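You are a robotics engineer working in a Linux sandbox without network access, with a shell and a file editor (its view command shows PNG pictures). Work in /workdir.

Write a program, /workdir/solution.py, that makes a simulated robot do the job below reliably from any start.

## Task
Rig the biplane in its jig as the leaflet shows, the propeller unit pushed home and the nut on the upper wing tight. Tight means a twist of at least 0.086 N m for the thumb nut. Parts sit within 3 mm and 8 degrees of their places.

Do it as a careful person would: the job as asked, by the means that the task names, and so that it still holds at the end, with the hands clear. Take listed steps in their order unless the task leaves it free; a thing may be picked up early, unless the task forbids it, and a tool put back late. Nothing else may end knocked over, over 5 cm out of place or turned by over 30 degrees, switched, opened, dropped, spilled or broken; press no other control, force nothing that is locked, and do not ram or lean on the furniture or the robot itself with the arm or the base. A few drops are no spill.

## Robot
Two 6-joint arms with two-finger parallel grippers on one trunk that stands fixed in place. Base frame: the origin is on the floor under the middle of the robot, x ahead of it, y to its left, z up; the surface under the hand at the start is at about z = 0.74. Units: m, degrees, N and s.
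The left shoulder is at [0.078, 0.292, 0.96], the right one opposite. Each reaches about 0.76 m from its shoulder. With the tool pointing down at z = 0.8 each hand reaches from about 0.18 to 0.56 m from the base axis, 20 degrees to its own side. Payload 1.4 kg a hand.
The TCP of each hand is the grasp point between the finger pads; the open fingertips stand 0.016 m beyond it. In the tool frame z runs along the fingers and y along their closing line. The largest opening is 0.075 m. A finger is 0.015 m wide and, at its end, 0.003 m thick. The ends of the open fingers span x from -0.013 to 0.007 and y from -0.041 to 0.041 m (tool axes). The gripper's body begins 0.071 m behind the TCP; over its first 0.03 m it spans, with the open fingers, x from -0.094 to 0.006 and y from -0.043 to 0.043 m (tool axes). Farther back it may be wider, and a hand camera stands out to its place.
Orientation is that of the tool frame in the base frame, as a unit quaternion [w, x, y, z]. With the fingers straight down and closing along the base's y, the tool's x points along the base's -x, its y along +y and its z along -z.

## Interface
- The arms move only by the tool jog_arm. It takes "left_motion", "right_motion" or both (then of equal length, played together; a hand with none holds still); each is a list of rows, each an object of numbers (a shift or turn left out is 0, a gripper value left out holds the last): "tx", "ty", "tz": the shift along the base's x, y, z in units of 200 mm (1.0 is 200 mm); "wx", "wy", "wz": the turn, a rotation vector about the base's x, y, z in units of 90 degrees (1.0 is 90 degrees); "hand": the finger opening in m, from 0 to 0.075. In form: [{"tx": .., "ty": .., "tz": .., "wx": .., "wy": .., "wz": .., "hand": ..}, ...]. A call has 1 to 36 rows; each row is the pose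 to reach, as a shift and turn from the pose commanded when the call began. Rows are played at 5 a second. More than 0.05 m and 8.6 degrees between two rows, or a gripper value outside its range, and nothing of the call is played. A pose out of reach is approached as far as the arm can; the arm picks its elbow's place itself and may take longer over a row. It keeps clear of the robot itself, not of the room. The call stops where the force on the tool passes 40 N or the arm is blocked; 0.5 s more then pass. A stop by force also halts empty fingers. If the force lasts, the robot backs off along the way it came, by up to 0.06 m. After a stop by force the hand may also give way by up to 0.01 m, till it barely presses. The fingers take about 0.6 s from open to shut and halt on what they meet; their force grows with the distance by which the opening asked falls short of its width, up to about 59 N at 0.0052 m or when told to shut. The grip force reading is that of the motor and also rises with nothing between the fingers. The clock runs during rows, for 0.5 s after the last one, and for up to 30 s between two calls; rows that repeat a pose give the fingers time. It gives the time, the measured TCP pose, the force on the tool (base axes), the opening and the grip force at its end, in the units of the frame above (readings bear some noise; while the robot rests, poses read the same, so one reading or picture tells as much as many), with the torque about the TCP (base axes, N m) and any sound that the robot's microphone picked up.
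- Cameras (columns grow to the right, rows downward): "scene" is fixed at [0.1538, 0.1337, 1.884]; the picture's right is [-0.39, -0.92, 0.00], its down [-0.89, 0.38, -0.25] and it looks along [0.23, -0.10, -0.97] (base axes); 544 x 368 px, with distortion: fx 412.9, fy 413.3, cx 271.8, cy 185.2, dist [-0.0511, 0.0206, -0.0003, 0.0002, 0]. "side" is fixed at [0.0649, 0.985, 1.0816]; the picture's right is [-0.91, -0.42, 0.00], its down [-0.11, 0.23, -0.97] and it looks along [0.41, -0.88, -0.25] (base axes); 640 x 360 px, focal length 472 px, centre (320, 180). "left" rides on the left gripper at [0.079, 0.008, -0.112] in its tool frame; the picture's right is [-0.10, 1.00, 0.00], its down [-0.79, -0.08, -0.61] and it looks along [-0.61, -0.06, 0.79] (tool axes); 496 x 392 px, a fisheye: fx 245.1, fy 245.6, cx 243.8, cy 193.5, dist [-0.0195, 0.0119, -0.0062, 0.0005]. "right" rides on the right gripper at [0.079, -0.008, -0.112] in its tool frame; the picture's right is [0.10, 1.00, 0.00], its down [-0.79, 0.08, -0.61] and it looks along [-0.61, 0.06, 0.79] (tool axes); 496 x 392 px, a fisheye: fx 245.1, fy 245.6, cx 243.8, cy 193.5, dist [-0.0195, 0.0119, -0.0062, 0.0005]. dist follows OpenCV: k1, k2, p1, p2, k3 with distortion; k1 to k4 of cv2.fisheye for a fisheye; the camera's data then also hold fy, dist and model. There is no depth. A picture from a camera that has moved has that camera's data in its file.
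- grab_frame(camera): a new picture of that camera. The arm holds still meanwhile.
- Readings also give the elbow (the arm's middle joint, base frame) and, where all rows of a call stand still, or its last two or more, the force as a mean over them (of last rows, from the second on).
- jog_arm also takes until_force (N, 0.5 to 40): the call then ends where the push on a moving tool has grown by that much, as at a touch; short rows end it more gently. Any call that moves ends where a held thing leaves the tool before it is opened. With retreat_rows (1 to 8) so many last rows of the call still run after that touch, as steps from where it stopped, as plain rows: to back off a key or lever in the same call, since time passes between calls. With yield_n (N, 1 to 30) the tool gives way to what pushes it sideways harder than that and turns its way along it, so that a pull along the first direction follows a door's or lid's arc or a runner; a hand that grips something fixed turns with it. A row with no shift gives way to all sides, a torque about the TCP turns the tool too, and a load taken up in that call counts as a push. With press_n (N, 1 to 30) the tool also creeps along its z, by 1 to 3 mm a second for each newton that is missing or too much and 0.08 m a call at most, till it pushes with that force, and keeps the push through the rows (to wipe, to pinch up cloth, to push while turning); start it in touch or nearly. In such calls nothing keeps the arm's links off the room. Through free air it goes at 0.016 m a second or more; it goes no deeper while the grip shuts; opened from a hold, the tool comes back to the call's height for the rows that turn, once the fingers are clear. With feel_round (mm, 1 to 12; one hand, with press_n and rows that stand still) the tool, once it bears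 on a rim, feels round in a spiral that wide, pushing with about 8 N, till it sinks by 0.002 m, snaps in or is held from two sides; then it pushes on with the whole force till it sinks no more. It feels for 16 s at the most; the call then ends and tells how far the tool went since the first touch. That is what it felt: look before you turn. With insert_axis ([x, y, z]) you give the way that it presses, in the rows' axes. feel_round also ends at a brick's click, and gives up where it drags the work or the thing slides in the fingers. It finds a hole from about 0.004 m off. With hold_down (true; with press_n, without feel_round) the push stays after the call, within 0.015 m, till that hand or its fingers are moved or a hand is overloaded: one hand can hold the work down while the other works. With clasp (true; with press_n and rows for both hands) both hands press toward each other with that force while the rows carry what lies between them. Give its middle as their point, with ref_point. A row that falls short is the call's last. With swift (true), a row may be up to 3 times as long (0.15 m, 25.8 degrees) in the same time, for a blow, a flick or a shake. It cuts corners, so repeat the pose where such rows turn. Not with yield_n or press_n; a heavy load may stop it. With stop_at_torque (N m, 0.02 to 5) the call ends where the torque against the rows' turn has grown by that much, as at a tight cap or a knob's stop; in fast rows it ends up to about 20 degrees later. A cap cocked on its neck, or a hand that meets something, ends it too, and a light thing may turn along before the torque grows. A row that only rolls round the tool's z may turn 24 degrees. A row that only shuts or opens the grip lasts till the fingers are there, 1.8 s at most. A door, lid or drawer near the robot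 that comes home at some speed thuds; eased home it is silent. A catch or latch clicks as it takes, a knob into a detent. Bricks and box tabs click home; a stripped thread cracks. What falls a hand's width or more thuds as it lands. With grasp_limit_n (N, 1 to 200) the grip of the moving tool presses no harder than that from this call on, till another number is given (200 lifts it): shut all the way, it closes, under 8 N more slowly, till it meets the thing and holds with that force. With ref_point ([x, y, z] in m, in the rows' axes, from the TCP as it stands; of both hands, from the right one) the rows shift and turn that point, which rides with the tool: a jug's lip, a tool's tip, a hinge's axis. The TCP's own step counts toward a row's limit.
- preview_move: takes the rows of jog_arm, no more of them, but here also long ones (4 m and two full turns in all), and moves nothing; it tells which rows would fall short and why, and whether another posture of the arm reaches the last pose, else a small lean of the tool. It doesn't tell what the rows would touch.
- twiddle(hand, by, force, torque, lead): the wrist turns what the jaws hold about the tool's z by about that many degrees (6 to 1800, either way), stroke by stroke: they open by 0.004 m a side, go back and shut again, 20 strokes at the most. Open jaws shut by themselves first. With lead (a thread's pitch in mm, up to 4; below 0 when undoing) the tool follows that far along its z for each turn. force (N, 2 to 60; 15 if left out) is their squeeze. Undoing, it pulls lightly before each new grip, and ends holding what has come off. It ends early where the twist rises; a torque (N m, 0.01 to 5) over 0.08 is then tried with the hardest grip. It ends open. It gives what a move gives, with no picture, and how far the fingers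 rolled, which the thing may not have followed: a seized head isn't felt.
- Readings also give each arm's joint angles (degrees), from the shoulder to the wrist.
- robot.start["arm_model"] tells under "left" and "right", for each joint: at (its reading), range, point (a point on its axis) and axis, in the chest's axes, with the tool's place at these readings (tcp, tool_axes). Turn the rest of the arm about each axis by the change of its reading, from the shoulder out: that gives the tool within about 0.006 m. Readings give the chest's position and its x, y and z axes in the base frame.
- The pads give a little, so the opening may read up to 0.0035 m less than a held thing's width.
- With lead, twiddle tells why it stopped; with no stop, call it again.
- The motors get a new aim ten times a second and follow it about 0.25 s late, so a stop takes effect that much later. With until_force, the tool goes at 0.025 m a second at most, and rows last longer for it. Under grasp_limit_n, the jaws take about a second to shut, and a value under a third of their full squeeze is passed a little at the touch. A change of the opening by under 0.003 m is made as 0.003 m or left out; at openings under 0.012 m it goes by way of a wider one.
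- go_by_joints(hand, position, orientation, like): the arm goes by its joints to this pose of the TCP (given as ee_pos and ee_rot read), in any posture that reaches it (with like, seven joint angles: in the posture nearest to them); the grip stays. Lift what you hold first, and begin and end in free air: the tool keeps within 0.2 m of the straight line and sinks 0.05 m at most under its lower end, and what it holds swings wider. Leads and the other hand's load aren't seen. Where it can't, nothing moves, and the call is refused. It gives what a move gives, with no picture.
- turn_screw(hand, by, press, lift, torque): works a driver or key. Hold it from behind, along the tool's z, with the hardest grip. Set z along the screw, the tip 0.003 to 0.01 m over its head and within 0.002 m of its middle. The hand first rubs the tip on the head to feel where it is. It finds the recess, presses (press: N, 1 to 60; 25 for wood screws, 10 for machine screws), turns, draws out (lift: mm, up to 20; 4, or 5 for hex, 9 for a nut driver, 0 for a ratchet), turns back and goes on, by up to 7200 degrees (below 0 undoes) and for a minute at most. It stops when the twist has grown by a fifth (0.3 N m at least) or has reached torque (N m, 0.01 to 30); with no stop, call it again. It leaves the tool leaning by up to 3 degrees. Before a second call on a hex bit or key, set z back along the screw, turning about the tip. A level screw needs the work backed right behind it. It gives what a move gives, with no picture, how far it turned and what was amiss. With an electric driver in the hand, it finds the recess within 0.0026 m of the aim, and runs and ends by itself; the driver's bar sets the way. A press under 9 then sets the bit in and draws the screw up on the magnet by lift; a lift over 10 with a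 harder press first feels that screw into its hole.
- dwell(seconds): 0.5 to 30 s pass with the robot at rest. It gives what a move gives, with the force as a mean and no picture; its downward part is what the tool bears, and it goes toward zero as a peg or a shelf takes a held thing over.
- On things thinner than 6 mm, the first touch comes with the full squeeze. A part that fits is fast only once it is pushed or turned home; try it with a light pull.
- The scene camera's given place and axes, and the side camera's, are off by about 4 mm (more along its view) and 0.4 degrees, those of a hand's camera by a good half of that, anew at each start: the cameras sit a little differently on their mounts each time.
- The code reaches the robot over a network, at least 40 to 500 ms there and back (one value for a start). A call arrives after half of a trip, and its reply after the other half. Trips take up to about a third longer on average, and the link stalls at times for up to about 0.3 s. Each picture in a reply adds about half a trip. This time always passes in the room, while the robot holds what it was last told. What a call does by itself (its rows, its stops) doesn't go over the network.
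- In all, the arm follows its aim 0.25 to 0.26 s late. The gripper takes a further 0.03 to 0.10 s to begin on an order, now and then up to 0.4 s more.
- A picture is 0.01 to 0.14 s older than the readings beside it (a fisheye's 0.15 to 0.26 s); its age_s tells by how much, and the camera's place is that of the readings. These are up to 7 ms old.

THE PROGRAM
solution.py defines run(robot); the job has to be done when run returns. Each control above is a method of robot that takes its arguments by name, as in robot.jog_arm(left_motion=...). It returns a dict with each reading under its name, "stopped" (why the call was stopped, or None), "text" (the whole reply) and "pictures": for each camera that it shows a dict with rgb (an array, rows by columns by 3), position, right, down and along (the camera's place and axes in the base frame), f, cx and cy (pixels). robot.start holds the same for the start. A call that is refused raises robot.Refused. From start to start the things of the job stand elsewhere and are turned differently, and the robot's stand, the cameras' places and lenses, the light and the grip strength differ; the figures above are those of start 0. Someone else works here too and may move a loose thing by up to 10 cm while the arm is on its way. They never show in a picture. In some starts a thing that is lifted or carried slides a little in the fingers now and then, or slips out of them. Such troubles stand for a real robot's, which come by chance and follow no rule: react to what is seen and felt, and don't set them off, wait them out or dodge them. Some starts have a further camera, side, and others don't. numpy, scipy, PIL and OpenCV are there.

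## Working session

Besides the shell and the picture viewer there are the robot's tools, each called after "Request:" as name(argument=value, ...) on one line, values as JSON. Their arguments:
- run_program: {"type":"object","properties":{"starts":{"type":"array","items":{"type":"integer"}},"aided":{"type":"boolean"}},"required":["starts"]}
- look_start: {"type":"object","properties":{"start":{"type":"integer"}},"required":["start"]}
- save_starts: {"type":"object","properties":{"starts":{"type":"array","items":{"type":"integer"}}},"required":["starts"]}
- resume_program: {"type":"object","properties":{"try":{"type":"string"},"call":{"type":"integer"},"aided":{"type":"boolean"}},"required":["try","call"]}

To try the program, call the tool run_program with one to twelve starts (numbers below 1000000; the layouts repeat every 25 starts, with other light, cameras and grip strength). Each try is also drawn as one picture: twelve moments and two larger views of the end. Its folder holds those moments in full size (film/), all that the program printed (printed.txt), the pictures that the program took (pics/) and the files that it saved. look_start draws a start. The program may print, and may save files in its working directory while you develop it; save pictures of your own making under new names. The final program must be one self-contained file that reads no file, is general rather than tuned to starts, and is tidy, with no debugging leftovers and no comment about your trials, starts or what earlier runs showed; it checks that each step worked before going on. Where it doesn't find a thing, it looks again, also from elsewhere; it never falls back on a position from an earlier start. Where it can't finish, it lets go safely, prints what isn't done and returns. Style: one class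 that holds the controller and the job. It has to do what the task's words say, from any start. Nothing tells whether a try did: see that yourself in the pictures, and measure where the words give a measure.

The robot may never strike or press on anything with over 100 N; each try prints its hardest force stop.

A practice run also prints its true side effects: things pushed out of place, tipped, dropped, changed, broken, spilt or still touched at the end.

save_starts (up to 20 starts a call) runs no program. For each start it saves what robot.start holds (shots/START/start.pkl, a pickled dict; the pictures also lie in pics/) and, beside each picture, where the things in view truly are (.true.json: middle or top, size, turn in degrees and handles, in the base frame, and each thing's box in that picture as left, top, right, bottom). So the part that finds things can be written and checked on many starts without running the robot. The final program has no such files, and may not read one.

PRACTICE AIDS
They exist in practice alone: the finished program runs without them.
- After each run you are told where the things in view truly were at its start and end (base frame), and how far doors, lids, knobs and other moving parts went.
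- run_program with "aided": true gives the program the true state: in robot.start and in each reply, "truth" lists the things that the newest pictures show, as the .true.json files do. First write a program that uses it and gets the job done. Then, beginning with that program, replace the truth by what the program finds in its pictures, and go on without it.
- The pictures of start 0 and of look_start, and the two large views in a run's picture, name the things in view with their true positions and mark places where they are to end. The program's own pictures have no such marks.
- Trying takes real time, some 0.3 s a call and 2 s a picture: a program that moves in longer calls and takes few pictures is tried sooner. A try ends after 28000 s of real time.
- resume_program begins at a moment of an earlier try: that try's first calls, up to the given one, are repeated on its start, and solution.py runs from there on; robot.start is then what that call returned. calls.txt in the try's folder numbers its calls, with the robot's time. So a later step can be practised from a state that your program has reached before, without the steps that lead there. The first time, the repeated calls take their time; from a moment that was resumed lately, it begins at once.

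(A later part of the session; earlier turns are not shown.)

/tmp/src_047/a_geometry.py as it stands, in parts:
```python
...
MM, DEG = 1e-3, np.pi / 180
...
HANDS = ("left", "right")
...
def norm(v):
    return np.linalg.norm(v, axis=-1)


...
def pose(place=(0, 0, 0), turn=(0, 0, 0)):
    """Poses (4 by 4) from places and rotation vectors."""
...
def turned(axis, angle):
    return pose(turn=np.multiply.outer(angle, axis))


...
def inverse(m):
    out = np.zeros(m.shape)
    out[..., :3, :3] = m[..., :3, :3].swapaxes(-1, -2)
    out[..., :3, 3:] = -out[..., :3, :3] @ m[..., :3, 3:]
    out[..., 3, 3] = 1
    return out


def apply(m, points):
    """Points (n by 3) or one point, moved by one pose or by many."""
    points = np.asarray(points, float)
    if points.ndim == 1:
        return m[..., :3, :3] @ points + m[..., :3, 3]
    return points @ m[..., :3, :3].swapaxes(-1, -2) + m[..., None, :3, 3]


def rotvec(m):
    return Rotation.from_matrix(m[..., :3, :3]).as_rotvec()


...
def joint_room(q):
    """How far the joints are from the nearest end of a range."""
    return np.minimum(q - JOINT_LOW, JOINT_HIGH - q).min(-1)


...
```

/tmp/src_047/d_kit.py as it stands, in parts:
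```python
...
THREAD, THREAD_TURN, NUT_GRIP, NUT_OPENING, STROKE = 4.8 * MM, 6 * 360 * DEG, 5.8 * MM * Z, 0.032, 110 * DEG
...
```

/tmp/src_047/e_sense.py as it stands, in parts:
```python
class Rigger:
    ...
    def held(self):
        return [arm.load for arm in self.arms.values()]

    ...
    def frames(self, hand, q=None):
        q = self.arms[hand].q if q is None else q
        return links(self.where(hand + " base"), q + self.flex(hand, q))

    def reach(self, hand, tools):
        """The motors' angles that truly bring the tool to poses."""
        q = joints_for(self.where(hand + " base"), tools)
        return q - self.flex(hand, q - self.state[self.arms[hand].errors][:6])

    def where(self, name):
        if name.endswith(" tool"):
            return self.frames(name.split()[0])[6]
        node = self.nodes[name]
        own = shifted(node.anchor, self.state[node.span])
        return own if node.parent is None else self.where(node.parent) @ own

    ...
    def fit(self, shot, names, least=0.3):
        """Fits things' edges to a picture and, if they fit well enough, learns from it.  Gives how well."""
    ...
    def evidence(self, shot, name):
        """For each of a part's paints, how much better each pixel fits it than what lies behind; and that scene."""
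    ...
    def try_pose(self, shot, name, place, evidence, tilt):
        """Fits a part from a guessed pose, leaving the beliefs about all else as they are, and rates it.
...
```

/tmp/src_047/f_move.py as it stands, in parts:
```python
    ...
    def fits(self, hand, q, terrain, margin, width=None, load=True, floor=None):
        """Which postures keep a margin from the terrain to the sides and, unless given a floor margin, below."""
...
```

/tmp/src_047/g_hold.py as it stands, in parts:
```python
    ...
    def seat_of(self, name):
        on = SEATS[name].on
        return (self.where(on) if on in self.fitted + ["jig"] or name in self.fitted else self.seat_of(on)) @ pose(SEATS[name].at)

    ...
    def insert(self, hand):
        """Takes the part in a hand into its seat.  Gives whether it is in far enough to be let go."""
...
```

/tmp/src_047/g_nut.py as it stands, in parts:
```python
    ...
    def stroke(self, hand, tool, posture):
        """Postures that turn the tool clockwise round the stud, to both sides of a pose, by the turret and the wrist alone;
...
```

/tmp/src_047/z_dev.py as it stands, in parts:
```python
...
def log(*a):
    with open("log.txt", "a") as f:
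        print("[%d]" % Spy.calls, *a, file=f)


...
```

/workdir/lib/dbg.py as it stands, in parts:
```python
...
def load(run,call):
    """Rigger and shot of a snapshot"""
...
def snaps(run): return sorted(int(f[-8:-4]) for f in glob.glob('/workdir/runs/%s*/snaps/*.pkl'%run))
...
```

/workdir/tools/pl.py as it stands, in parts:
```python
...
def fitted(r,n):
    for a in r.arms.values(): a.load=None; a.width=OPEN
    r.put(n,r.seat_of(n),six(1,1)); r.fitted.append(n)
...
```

View /workdir/v/a.png

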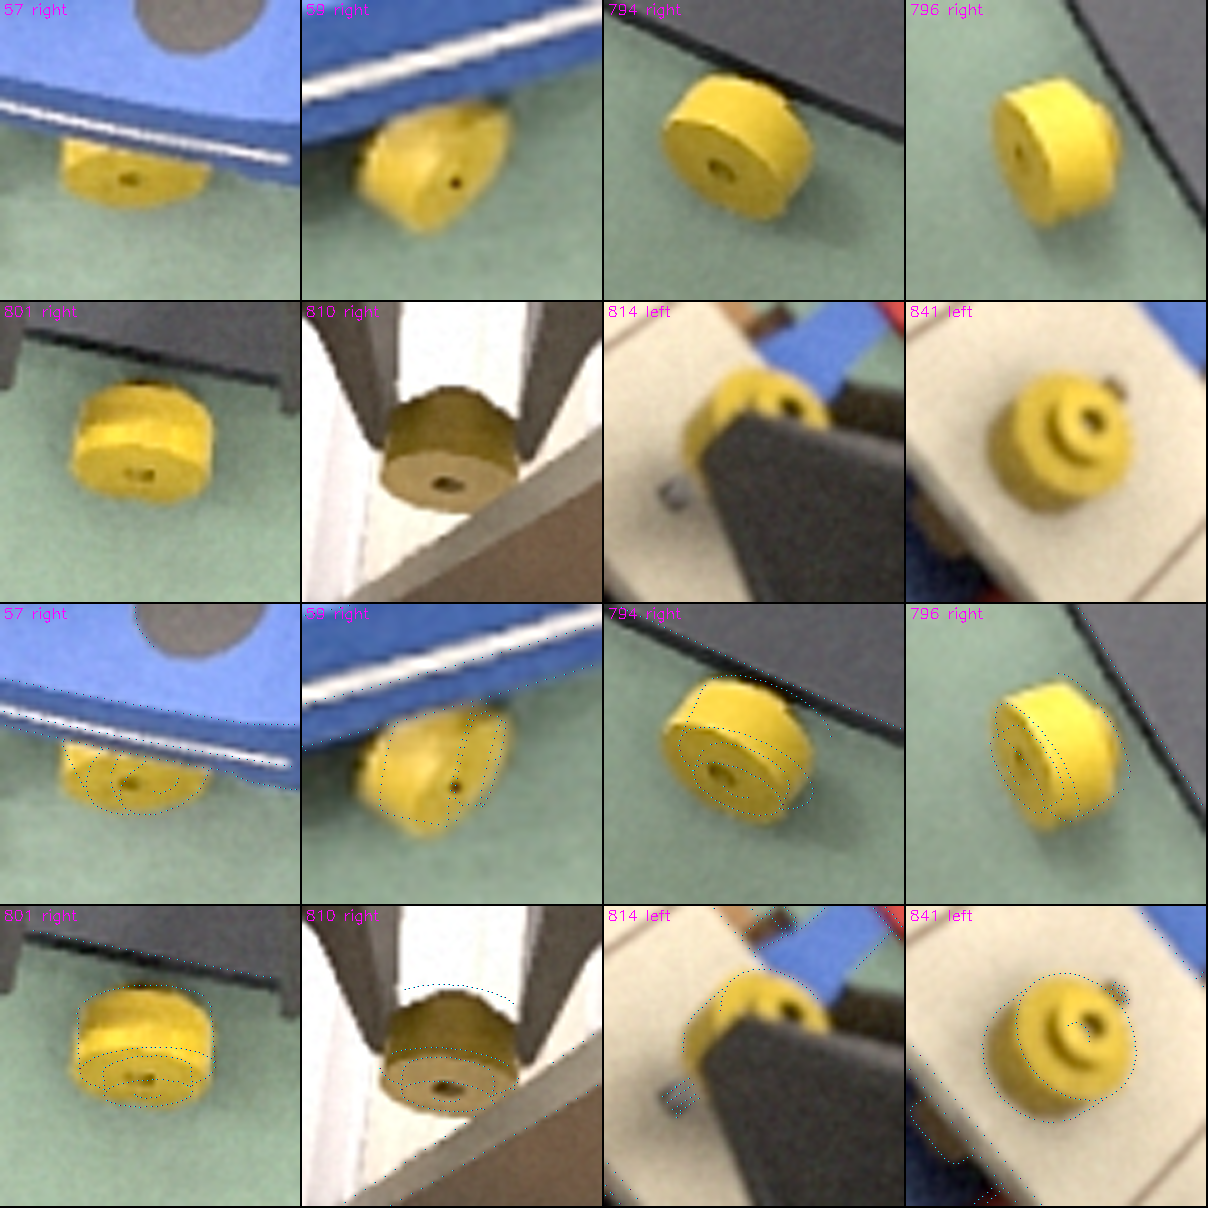

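```bash
cd /workdir; export OMP_NUM_THREADS=1 OPENBLAS_NUM_THREADS=1; cat > /tmp/q3.py <<'EOF'
import sys,re,os; sys.path.insert(0,'/workdir/lib')
from dbg import *
FLIP=pose(16.3*MM*Z)@turned(X,np.pi)
def test(r,shot):
    node,state,cov=Bag(**vars(r.nodes['nut'])),r.state.copy(),r.covariance.copy()
    places=[r.where('nut'),r.where('nut')@FLIP]
    ev=r.evidence(shot,'nut')[0]; out=[]
    for p in places:
        c=r.try_pose(shot,'nut',p,ev,2); out.append((c.merit/(1 if p[2,2]>.8 else .8),shot.seen['nut'].fit if 'nut' in shot.seen else 0))
    return out
for run in sys.argv[1:]:
    d=glob.glob('/workdir/runs/%s*'%run)[0]; L=open(d+'/log.txt').read()
    takes=[int(x) for x in re.findall(r'\[(\d+)\] take nut',L)]; fit=[int(x) for x in re.findall(r'\[(\d+)\] MARK fitted nut',L)]
    if not fit: continue
    s=[]
    for m in re.finditer(r'\[(\d+)\] look (left|right).* nut (\d+)/',L):
        c,n=int(m.group(1)),int(m.group(3))
        if n>=18 and (takes[0]-18<c<=takes[-1]+8 or fit[0]-2<=c<=fit[0]):
            r,shot=load(run,c); o=test(r,shot); tag='H' if 'nut' in r.held() else 'F' if c>=fit[0]-2 else 'T'
            s.append('%s%d:%.2f'%(tag,c,o[1][0]/max(o[0][0],1e-9) if o[0][0]>0 else 99))
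    print(run[4:],' '.join(s),flush=True)
EOF
(python3 /tmp/q3.py 047_start507 047_start511 047_start501 047_start506 047_start508 047_start510 047_start512 047_start515 047_start517 047_start519 047_start520 > /tmp/o1.txt 2>&1 &); python3 /tmp/q3.py 046_start411 046_start400 046_start402 046_start403 046_start404 046_start405 046_start413 046_start416 046_start418 046_start421 046_start422 046_start424; sleep 5; cat /tmp/o1.txt
```

```text
start411 T711:0.77 T714:0.56 T715:0.81 T720:0.66 T722:1.12 T725:0.31 H728:1.33 H730:0.98 H733:0.55 H735:0.61 H738:0.41 H742:0.48 H745:0.76 H748:0.64 H755:1.17 H759:0.96 H762:0.66 H766:1.07 H769:1.15 H773:0.69 H776:1.03 H779:1.00 H782:1.08 H794:0.81 H798:0.64 H801:0.91 H804:0.67 H808:0.62 H811:0.75 H822:0.58 H826:0.44 H829:0.97 H834:1.03 H837:0.57 H840:0.73 H843:0.84 H846:1.19 H849:1.09 H854:1.13 H857:0.87 H861:1.20 H864:1.44 H868:2.59 H871:2.12 H875:1.92 H878:2.69 H890:99.00 H897:1.40 H899:99.00 T909:5.35 T913:2.36 T915:3.02 T917:0.81 T920:2.77 T922:3.39 T924:1.90 H927:6.37 H929:2.87 H932:3.62 H935:3.43 F1008:3.51 F1009:2.72
start400 T757:0.47 T760:0.47 T764:0.47 T767:0.25 T777:0.23 T780:0.15 H789:0.14 H791:0.13 H794:0.15 H796:0.17 F820:0.12 F821:0.27
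start402 T907:0.16 T911:0.30 T914:0.19 T917:0.13 H920:0.37 H924:0.53 H927:0.59 F954:0.36 F955:0.14
start403 T703:0.16 T706:0.18 T711:0.07 T714:0.05 H717:0.76 H719:0.65 H722:0.36 H725:0.34 F752:0.13 F753:0.16
start404 T1034:0.15 T1038:0.34 T1041:0.21 T1043:0.13 T1047:0.13 H1050:0.49 H1052:0.70 H1055:0.73 H1057:0.57 F1084:0.22 F1085:0.04
start405 T613:0.21 T618:0.19 T621:0.06 T627:0.20 H630:0.38 H634:0.14 H637:0.17 F662:0.06 F663:0.26
start413 T621:0.16 T624:0.24 T626:-1.09 T632:99.00 F673:99.00 F674:0.24
start416 T690:0.21 T694:0.32 T697:0.25 T700:0.13 H703:0.44 H705:0.54 H709:0.62 F740:0.28 F741:0.24
start418 T666:0.12 T670:0.24 T672:0.18 T677:0.21 H680:0.09 H682:0.10 H685:0.16 H687:0.11 F710:0.31 F711:0.07
start421 T1500:0.07 T1503:0.02 T1505:0.08 T1512:1.36 H1515:0.37 H1517:99.00 H1520:-7.05 H1522:-43.42 F1562:0.14 F1563:0.46
start422 T1610:0.38 T1613:0.45 T1615:99.00 T1622:99.00 F1657:0.10 F1658:0.18
start424 T917:0.17 T920:0.29 T922:0.33 T925:0.22 H928:0.20 H930:99.00 H933:1.90 H936:99.00 F991:0.30 F992:0.16
start507 T794:2.49 T796:4.35 T799:3.07 T801:2.89 T804:5.38 H807:1.49 H810:99.00 H813:99.00 H815:99.00 F841:1.67
start511 T763:0.90 T767:0.41 T769:0.71 T771:0.81 H774:0.24 H777:0.20 T784:0.41 T787:0.03 T790:0.04 T793:0.02 T797:0.03 H800:0.59 H803:99.00 H806:99.00 H808:99.00 F837:0.09
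start501 T738:0.16 T745:0.16 T749:0.15 H752:0.26 H754:0.61 H757:0.64 H759:0.68 F784:0.04
start506 T695:0.17 T698:0.20 T700:0.17 T707:0.12 H710:0.07 H712:0.05 H715:0.07 H717:0.07 F750:0.20 F751:1.49
start508 T660:0.24 T664:0.28 T667:0.18 T671:0.08 H674:0.39 H676:0.28 H679:0.26 H681:0.29 F722:0.16 F723:0.92
start510 T684:0.36 T687:0.23 T689:0.29 T696:0.15 H699:0.27 H701:0.38 H704:0.41 H706:0.40 F747:0.04 F748:0.03
start512 T676:0.17 T679:0.21 T684:0.33 T686:0.26 T688:0.22 H691:0.68 H695:0.56 H699:0.58 F735:0.41 F736:0.19
start515 T750:0.18 T753:0.50 T757:0.38 T763:0.26 H766:0.69 H768:0.43 H771:0.40 H773:0.45 F858:0.51
start517 T846:0.34 T850:0.35 T853:0.33 T856:0.24 T858:0.28 T860:0.17 H863:0.48 H865:0.20 H868:0.29 H870:0.28 F897:0.17 F898:0.26
start519 T675:0.14 T678:0.26 T680:0.17 T682:0.12 H685:0.28 H687:0.64 H690:0.51 H692:0.49 F727:0.19 F728:0.65
start520 T676:0.21 T681:0.11 T683:0.09 T685:0.11 H688:0.58 H690:1.13 H694:1.28 H696:1.29 F718:0.10
```

```bash
cd /workdir; export OMP_NUM_THREADS=1 OPENBLAS_NUM_THREADS=1; cat > /tmp/q4.py <<'EOF'
import sys,re,os; sys.path.insert(0,'/workdir/lib')
from dbg import *
np.set_printoptions(precision=1,suppress=True,linewidth=200)
for run in sys.argv[1:]:
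    d=glob.glob('/workdir/runs/%s*'%run)[0]; L=open(d+'/log.txt').read()
    c=int(re.findall(r'\[(\d+)\] MARK fitted nut',L)[0]); self,_=load(run,max(s for s in snaps(run) if s<=c))
    if 'nut' not in self.fitted: self.fitted.append('nut')
    seat, terrain, choices = self.seat_of("nut"), self.terrain("nut"), []
    for hand, lean, side in itertools.product(HANDS, np.arange(10, 58, 4) * DEG, np.arange(-30, 31, 15) * DEG):
        x, y, _ = -apply(inverse(seat), self.arms[hand].base[:3, 3])
        beyond = (NUT_GRIP[2] + THREAD - 2.5 * MM - 8 * MM * np.sin(lean)) / np.cos(lean)
        tool = pose(NUT_GRIP) @ turned(Z, np.arctan2(y, x) + side) @ turned(Y, np.pi - lean) @ pose((1 * MM, 0, beyond - 16 * MM))
        q = self.reach(hand, seat @ turned(Z, np.array([-0.35, 0, 0.35]) * STROKE) @ tool)
        if joint_room(q).min() > 2 * DEG:
            path, wobble = self.stroke(hand, tool, q.mean(0))
            ok=joint_room(path).min() > 4 * DEG and self.fits(hand, path, terrain, 4 * MM, NUT_OPENING, False, 0.5 * MM).all()
            fr=self.frames(hand,path)[:,6]; z=apply(fr@inverse(tool),NUT_GRIP)[...,2].ravel(); 
            tilt=norm(rotvec((seat @ turned(Z, np.linspace(0.5, -0.5, 9) * STROKE) @ tool)@inverse(fr))[:,:2])/DEG
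            choices.append((wobble + 0.1 * MM * max(12 - joint_room(q).min() / DEG, 0), hand,lean/DEG,side/DEG,ok,q.mean(0)[2]/DEG,wobble/MM,(z-z[0])/MM,tilt.max()))
    print(run)
    for ch in sorted(choices,key=lambda c:c[0])[:14]: print('  %.2f'%(ch[0]/MM),'%s lean %.0f side %.0f ok %d j3 %.0f wobble %.2f'%ch[1:7],ch[7],'tilt %.1f'%ch[8])
EOF
python3 /tmp/q4.py 047_start517 046_start416 047_start519
```

```text
047_start517
  0.42 left lean 10 side 0 ok 0 j3 -30 wobble 0.42 [ 0.   0.2  0.4  0.6  0.6  0.6  0.4  0.2 -0. ] tilt 0.1
  0.47 right lean 10 side 0 ok 0 j3 -45 wobble 0.47 [0.  0.3 0.5 0.7 0.7 0.7 0.5 0.3 0.1] tilt 0.1
  0.51 right lean 10 side -15 ok 1 j3 -45 wobble 0.49 [ 0.   0.2  0.4  0.5  0.4  0.3  0.  -0.2 -0.3] tilt 0.2
  0.54 right lean 10 side -30 ok 1 j3 -45 wobble 0.50 [ 0.   0.2  0.2  0.1 -0.  -0.2 -0.4 -0.6 -0.6] tilt 0.2
  0.56 left lean 10 side 15 ok 1 j3 -30 wobble 0.56 [0.  0.2 0.4 0.6 0.8 0.8 0.8 0.6 0.4] tilt 0.2
  0.57 left lean 10 side 30 ok 1 j3 -30 wobble 0.57 [0.  0.1 0.2 0.5 0.7 0.8 0.9 0.9 0.7] tilt 0.2
  0.60 left lean 10 side -15 ok 0 j3 -30 wobble 0.60 [ 0.   0.2  0.4  0.4  0.3  0.2 -0.1 -0.3 -0.5] tilt 0.2
  0.62 left lean 10 side -30 ok 0 j3 -30 wobble 0.62 [ 0.   0.1  0.2  0.1 -0.1 -0.3 -0.5 -0.7 -0.8] tilt 0.2
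  0.67 right lean 10 side 15 ok 0 j3 -45 wobble 0.66 [0.  0.2 0.5 0.7 0.9 1.  0.9 0.8 0.6] tilt 0.2
  0.71 right lean 10 side 30 ok 0 j3 -45 wobble 0.68 [0.  0.1 0.3 0.6 0.8 1.  1.1 1.1 0.9] tilt 0.2
  0.89 left lean 14 side 0 ok 0 j3 -22 wobble 0.89 [0.  0.3 0.6 0.9 1.  0.9 0.7 0.4 0. ] tilt 1.2
  0.93 right lean 14 side 0 ok 0 j3 -35 wobble 0.93 [ 0.   0.3  0.6  0.8  0.9  0.8  0.5  0.2 -0.1] tilt 1.3
  1.28 right lean 14 side 15 ok 0 j3 -35 wobble 1.28 [0.  0.3 0.6 0.9 1.1 1.2 1.1 0.9 0.6] tilt 1.9
  1.33 left lean 14 side -15 ok 0 j3 -23 wobble 1.33 [ 0.   0.3  0.5  0.6  0.5  0.3 -0.  -0.3 -0.6] tilt 2.0
046_start416
  0.93 right lean 14 side 0 ok 0 j3 -43 wobble 0.93 [ 0.   0.3  0.6  0.8  0.9  0.8  0.5  0.2 -0.1] tilt 1.3
  1.43 right lean 14 side 15 ok 0 j3 -44 wobble 1.26 [0.  0.3 0.6 0.9 1.1 1.2 1.1 0.9 0.5] tilt 1.9
  1.46 right lean 18 side 0 ok 1 j3 -33 wobble 1.46 [ 0.   0.2  0.3  0.4  0.4  0.3  0.1 -0.1 -0.3] tilt 2.6
  1.66 right lean 14 side -15 ok 1 j3 -44 wobble 1.39 [ 0.   0.3  0.5  0.5  0.4  0.1 -0.2 -0.5 -0.7] tilt 2.1
  2.02 right lean 18 side 15 ok 0 j3 -34 wobble 2.02 [0.  0.2 0.3 0.5 0.6 0.6 0.5 0.3 0.1] tilt 3.8
  2.08 right lean 22 side 0 ok 1 j3 -25 wobble 2.08 [ 0.  -0.1 -0.2 -0.4 -0.5 -0.5 -0.5 -0.4 -0.4] tilt 4.0
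  2.13 right lean 14 side 30 ok 0 j3 -45 wobble 1.59 [0.  0.1 0.4 0.7 1.  1.3 1.3 1.3 1. ] tilt 2.6
  2.31 right lean 18 side -15 ok 1 j3 -34 wobble 2.31 [ 0.   0.2  0.2  0.2  0.1 -0.1 -0.3 -0.5 -0.7] tilt 4.2
  2.32 right lean 14 side -30 ok 1 j3 -46 wobble 1.64 [ 0.   0.2  0.2  0.1 -0.2 -0.5 -0.8 -1.1 -1.2] tilt 2.8
  2.74 right lean 18 side 30 ok 0 j3 -36 wobble 2.74 [0.  0.1 0.2 0.4 0.6 0.7 0.7 0.6 0.4] tilt 5.2
  2.89 right lean 26 side 0 ok 1 j3 -18 wobble 2.89 [ 0.  -0.4 -1.  -1.5 -1.8 -1.6 -1.2 -0.7 -0.4] tilt 5.4
  3.03 right lean 22 side 15 ok 1 j3 -26 wobble 3.03 [ 0.  -0.  -0.1 -0.3 -0.4 -0.6 -0.6 -0.5 -0.5] tilt 5.8
  3.11 left lean 26 side 0 ok 1 j3 -45 wobble 2.62 [ 0.  -0.4 -0.9 -1.3 -1.4 -1.1 -0.5  0.   0.4] tilt 4.8
  3.13 right lean 18 side -30 ok 0 j3 -37 wobble 2.93 [ 0.   0.1  0.1 -0.1 -0.3 -0.5 -0.7 -0.9 -0.9] tilt 5.5
047_start519
  0.46 left lean 10 side 0 ok 0 j3 -7 wobble 0.46 [ 0.   0.2  0.4  0.6  0.6  0.5  0.4  0.1 -0.1] tilt 0.1
  0.54 left lean 10 side 15 ok 1 j3 -7 wobble 0.54 [0.  0.2 0.4 0.6 0.7 0.8 0.7 0.6 0.3] tilt 0.2
  0.56 left lean 10 side 30 ok 1 j3 -7 wobble 0.56 [0.  0.1 0.2 0.5 0.7 0.8 0.9 0.8 0.7] tilt 0.2
  0.58 right lean 10 side -15 ok 0 j3 -46 wobble 0.47 [ 0.   0.2  0.4  0.5  0.4  0.3  0.1 -0.1 -0.3] tilt 0.2
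  0.59 right lean 10 side 0 ok 0 j3 -46 wobble 0.49 [0.  0.3 0.5 0.7 0.7 0.7 0.6 0.4 0.2] tilt 0.1
  0.62 right lean 10 side -30 ok 1 j3 -46 wobble 0.48 [ 0.   0.2  0.2  0.2  0.  -0.2 -0.4 -0.5 -0.6] tilt 0.2
  0.63 left lean 10 side -15 ok 0 j3 -7 wobble 0.63 [ 0.   0.2  0.3  0.4  0.3  0.1 -0.1 -0.4 -0.5] tilt 0.2
  0.63 left lean 10 side -30 ok 0 j3 -7 wobble 0.63 [ 0.   0.1  0.1  0.1 -0.1 -0.4 -0.6 -0.8 -0.9] tilt 0.2
  0.77 right lean 10 side 15 ok 0 j3 -46 wobble 0.66 [0.  0.2 0.5 0.7 0.9 1.  0.9 0.8 0.6] tilt 0.2
  0.80 right lean 10 side 30 ok 0 j3 -46 wobble 0.66 [0.  0.1 0.3 0.5 0.8 1.  1.1 1.1 0.9] tilt 0.2
  0.86 left lean 14 side 0 ok 0 j3 -2 wobble 0.86 [0.  0.3 0.6 0.9 0.9 0.9 0.7 0.3 0. ] tilt 1.2
  0.90 right lean 14 side 0 ok 0 j3 -35 wobble 0.90 [ 0.   0.3  0.6  0.8  0.9  0.8  0.6  0.2 -0.1] tilt 1.3
  1.29 right lean 14 side 15 ok 0 j3 -36 wobble 1.29 [0.  0.3 0.6 0.9 1.1 1.2 1.1 0.9 0.6] tilt 1.9
  1.32 left lean 18 side 0 ok 1 j3 4 wobble 1.32 [0.  0.2 0.4 0.6 0.7 0.6 0.5 0.3 0.1] tilt 2.4
```

```bash
cd /workdir; ls; wc -l src/*.py; cat src/g_nut.py
```

```text
build.py
fit.json
lib
pics
runs
shots
solution.py
src
start0
tools
v
   193 src/a_geometry.py
   271 src/b_models.py
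   251 src/c_vision.py
    92 src/d_kit.py
   422 src/e_sense.py
   231 src/f_move.py
   641 src/g_hold.py
    81 src/g_nut.py
   283 src/h_job.py
   182 src/z_dev.py
  2647 total

    # ---- the nut

    def stroke(self, hand, tool, posture):
        """Postures that turn the tool clockwise round the stud, to both sides of a pose, by the turret and the wrist alone;
        the other joints stay as in a given posture.  Gives them and how far they make the tool tilt or rise."""
        seat, used = self.seat_of("nut"), [0, 3, 4, 5]
        about = lever(apply(seat, NUT_GRIP))
        goals, weights = seat @ turned(Z, np.linspace(0.5, -0.5, 9) * STROKE) @ tool, np.diag([1, 1, 0.1, 0.005, 0.005, 0.03]) @ about
        path = self.reach(hand, goals)
        path[:, 3] += (path[:, 1:3] - posture[1:3]).sum(1)
        path[:, 1:3] = posture[1:3]
        for _ in range(4):
            frames = self.frames(hand, path)
            misses = np.array([lever(-place[:3, 3]) @ difference(goal, place) for goal, place in zip(goals, frames[:, 6])])
            path[:, used] += (np.linalg.pinv((weights @ screws(frames))[..., used]) @ (misses @ weights.T)[..., None])[..., 0]
        return path, norm(misses @ about.T * [1, 1, 1, 0.03, 0.03, 0.03]).max()

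    def stance(self):
        """Chooses a hand and its pose, relative to the nut's seat, at the middle of the turning strokes."""
        seat, terrain, choices = self.seat_of("nut"), self.terrain("nut"), []
        for hand, lean, side in itertools.product(HANDS, np.arange(10, 50, 4) * DEG, np.arange(-30, 31, 15) * DEG):
            x, y, _ = -apply(inverse(seat), self.arms[hand].base[:3, 3])
            beyond = (NUT_GRIP[2] + THREAD - 2.5 * MM - 8 * MM * np.sin(lean)) / np.cos(lean)
            tool = pose(NUT_GRIP) @ turned(Z, np.arctan2(y, x) + side) @ turned(Y, np.pi - lean) @ pose((1 * MM, 0, beyond - 16 * MM))
            q = self.reach(hand, seat @ turned(Z, np.array([-0.35, 0, 0.35]) * STROKE) @ tool)
            if joint_room(q).min() > 2 * DEG:
                path, wobble = self.stroke(hand, tool, q.mean(0))
                if joint_room(path).min() > 4 * DEG and self.fits(hand, path, terrain, 4 * MM, NUT_OPENING, False, 0.5 * MM).all():
                    choices.append((wobble + 0.1 * MM * max(12 - joint_room(q).min() / DEG, 0), hand, tool, q.mean(0)))
        if not choices:
            raise RuntimeError("the nut is out of reach")
        return min(choices, key=lambda choice: choice[0])[1:]

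    def turn_nut(self, hand, tool, squeeze, steps):
        """Gives the nut a stroke or its first steps.  The fingers slip before the thread is harmed.  Gives the twist met."""
        arm = self.arms[hand]
        self.loosen("nut", six(0.3, 0.5))
        self.look(hand)
        seat = self.seat_of("nut")
        for _ in range(6):
            path = self.stroke(hand, tool, arm.q)[0][:steps + 1]
            goal = self.frames(hand, path[0])[6]
            goal[2, 3] = (seat @ tool)[2, 3]
            if self.correct(hand, goal, np.diag([1, 1, 0.55, 0, 0, 0]) @ lever(apply(seat, NUT_GRIP)), 1.3 * MM, (0, 2, 3, 4)):
                break
        self.send(hand, [arm.command] * 6, 0, grasp_limit_n=squeeze)
        held = arm.width > 0.016 and self.glide(hand, path[1:], learn=False) and arm.width > 0.016
        twist = (STIFFNESS * (path[-1] - arm.q)) @ (path[-1] - path[-2]) / (STROKE / 8)
        log("stroke %d twist %.3f" % (squeeze, twist), "width %.1f" % (arm.width / MM), "nut", self.gaps("nut")[0] / MM, "tip", apply(inverse(seat) @ self.where(hand + " tool"), FINGERTIP.mean(0)) / MM)
        self.send(hand, [arm.q + arm.bias] * 2, NUT_OPENING)
        if not held:
            self.lift(hand)
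            raise RuntimeError("the fingers lost the nut")
        self.glide(hand, path[-2::-1])
        return twist

    def tighten(self):
        """Runs the nut down its stud, and then gives it short, firm strokes till some have met much more twist than the first ones."""
        hand, tool, posture = self.stance()
        log("stance", hand, posture / DEG)
        if not self.clear(hand) or not self.travel(hand, self.reach(hand, pose(0.03 * Z) @ self.frames(hand, self.stroke(hand, tool, posture)[0][0])[6]), NUT_OPENING):
            raise RuntimeError("there is no way to the nut")
        self.look(hand)
        self.settle(hand, self.frames(hand, self.stroke(hand, tool, posture)[0][0])[6], 1.2 * MM)
        self.checkpoint("stance")
        rise = felt = 0
        for count in range(45):
            firm = self.turned > THREAD_TURN or rise > 0.07
            steps = 3 - count % 2 if firm else 8
            self.twists.append(self.turn_nut(hand, tool, 25 if firm else 17, steps))
            self.turned += steps / 8 * STROKE
            rise = self.twists[-1] - np.median(self.twists[:12])
            felt = firm * (felt + max(rise - 0.04, 0))
            self.tight = felt > 0.4 and self.height("nut") < 1.8 * MM - THREAD
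            if self.tight:
                break
        self.lift(hand)
        if not self.tight:
            raise RuntimeError("the nut isn't tight")
```

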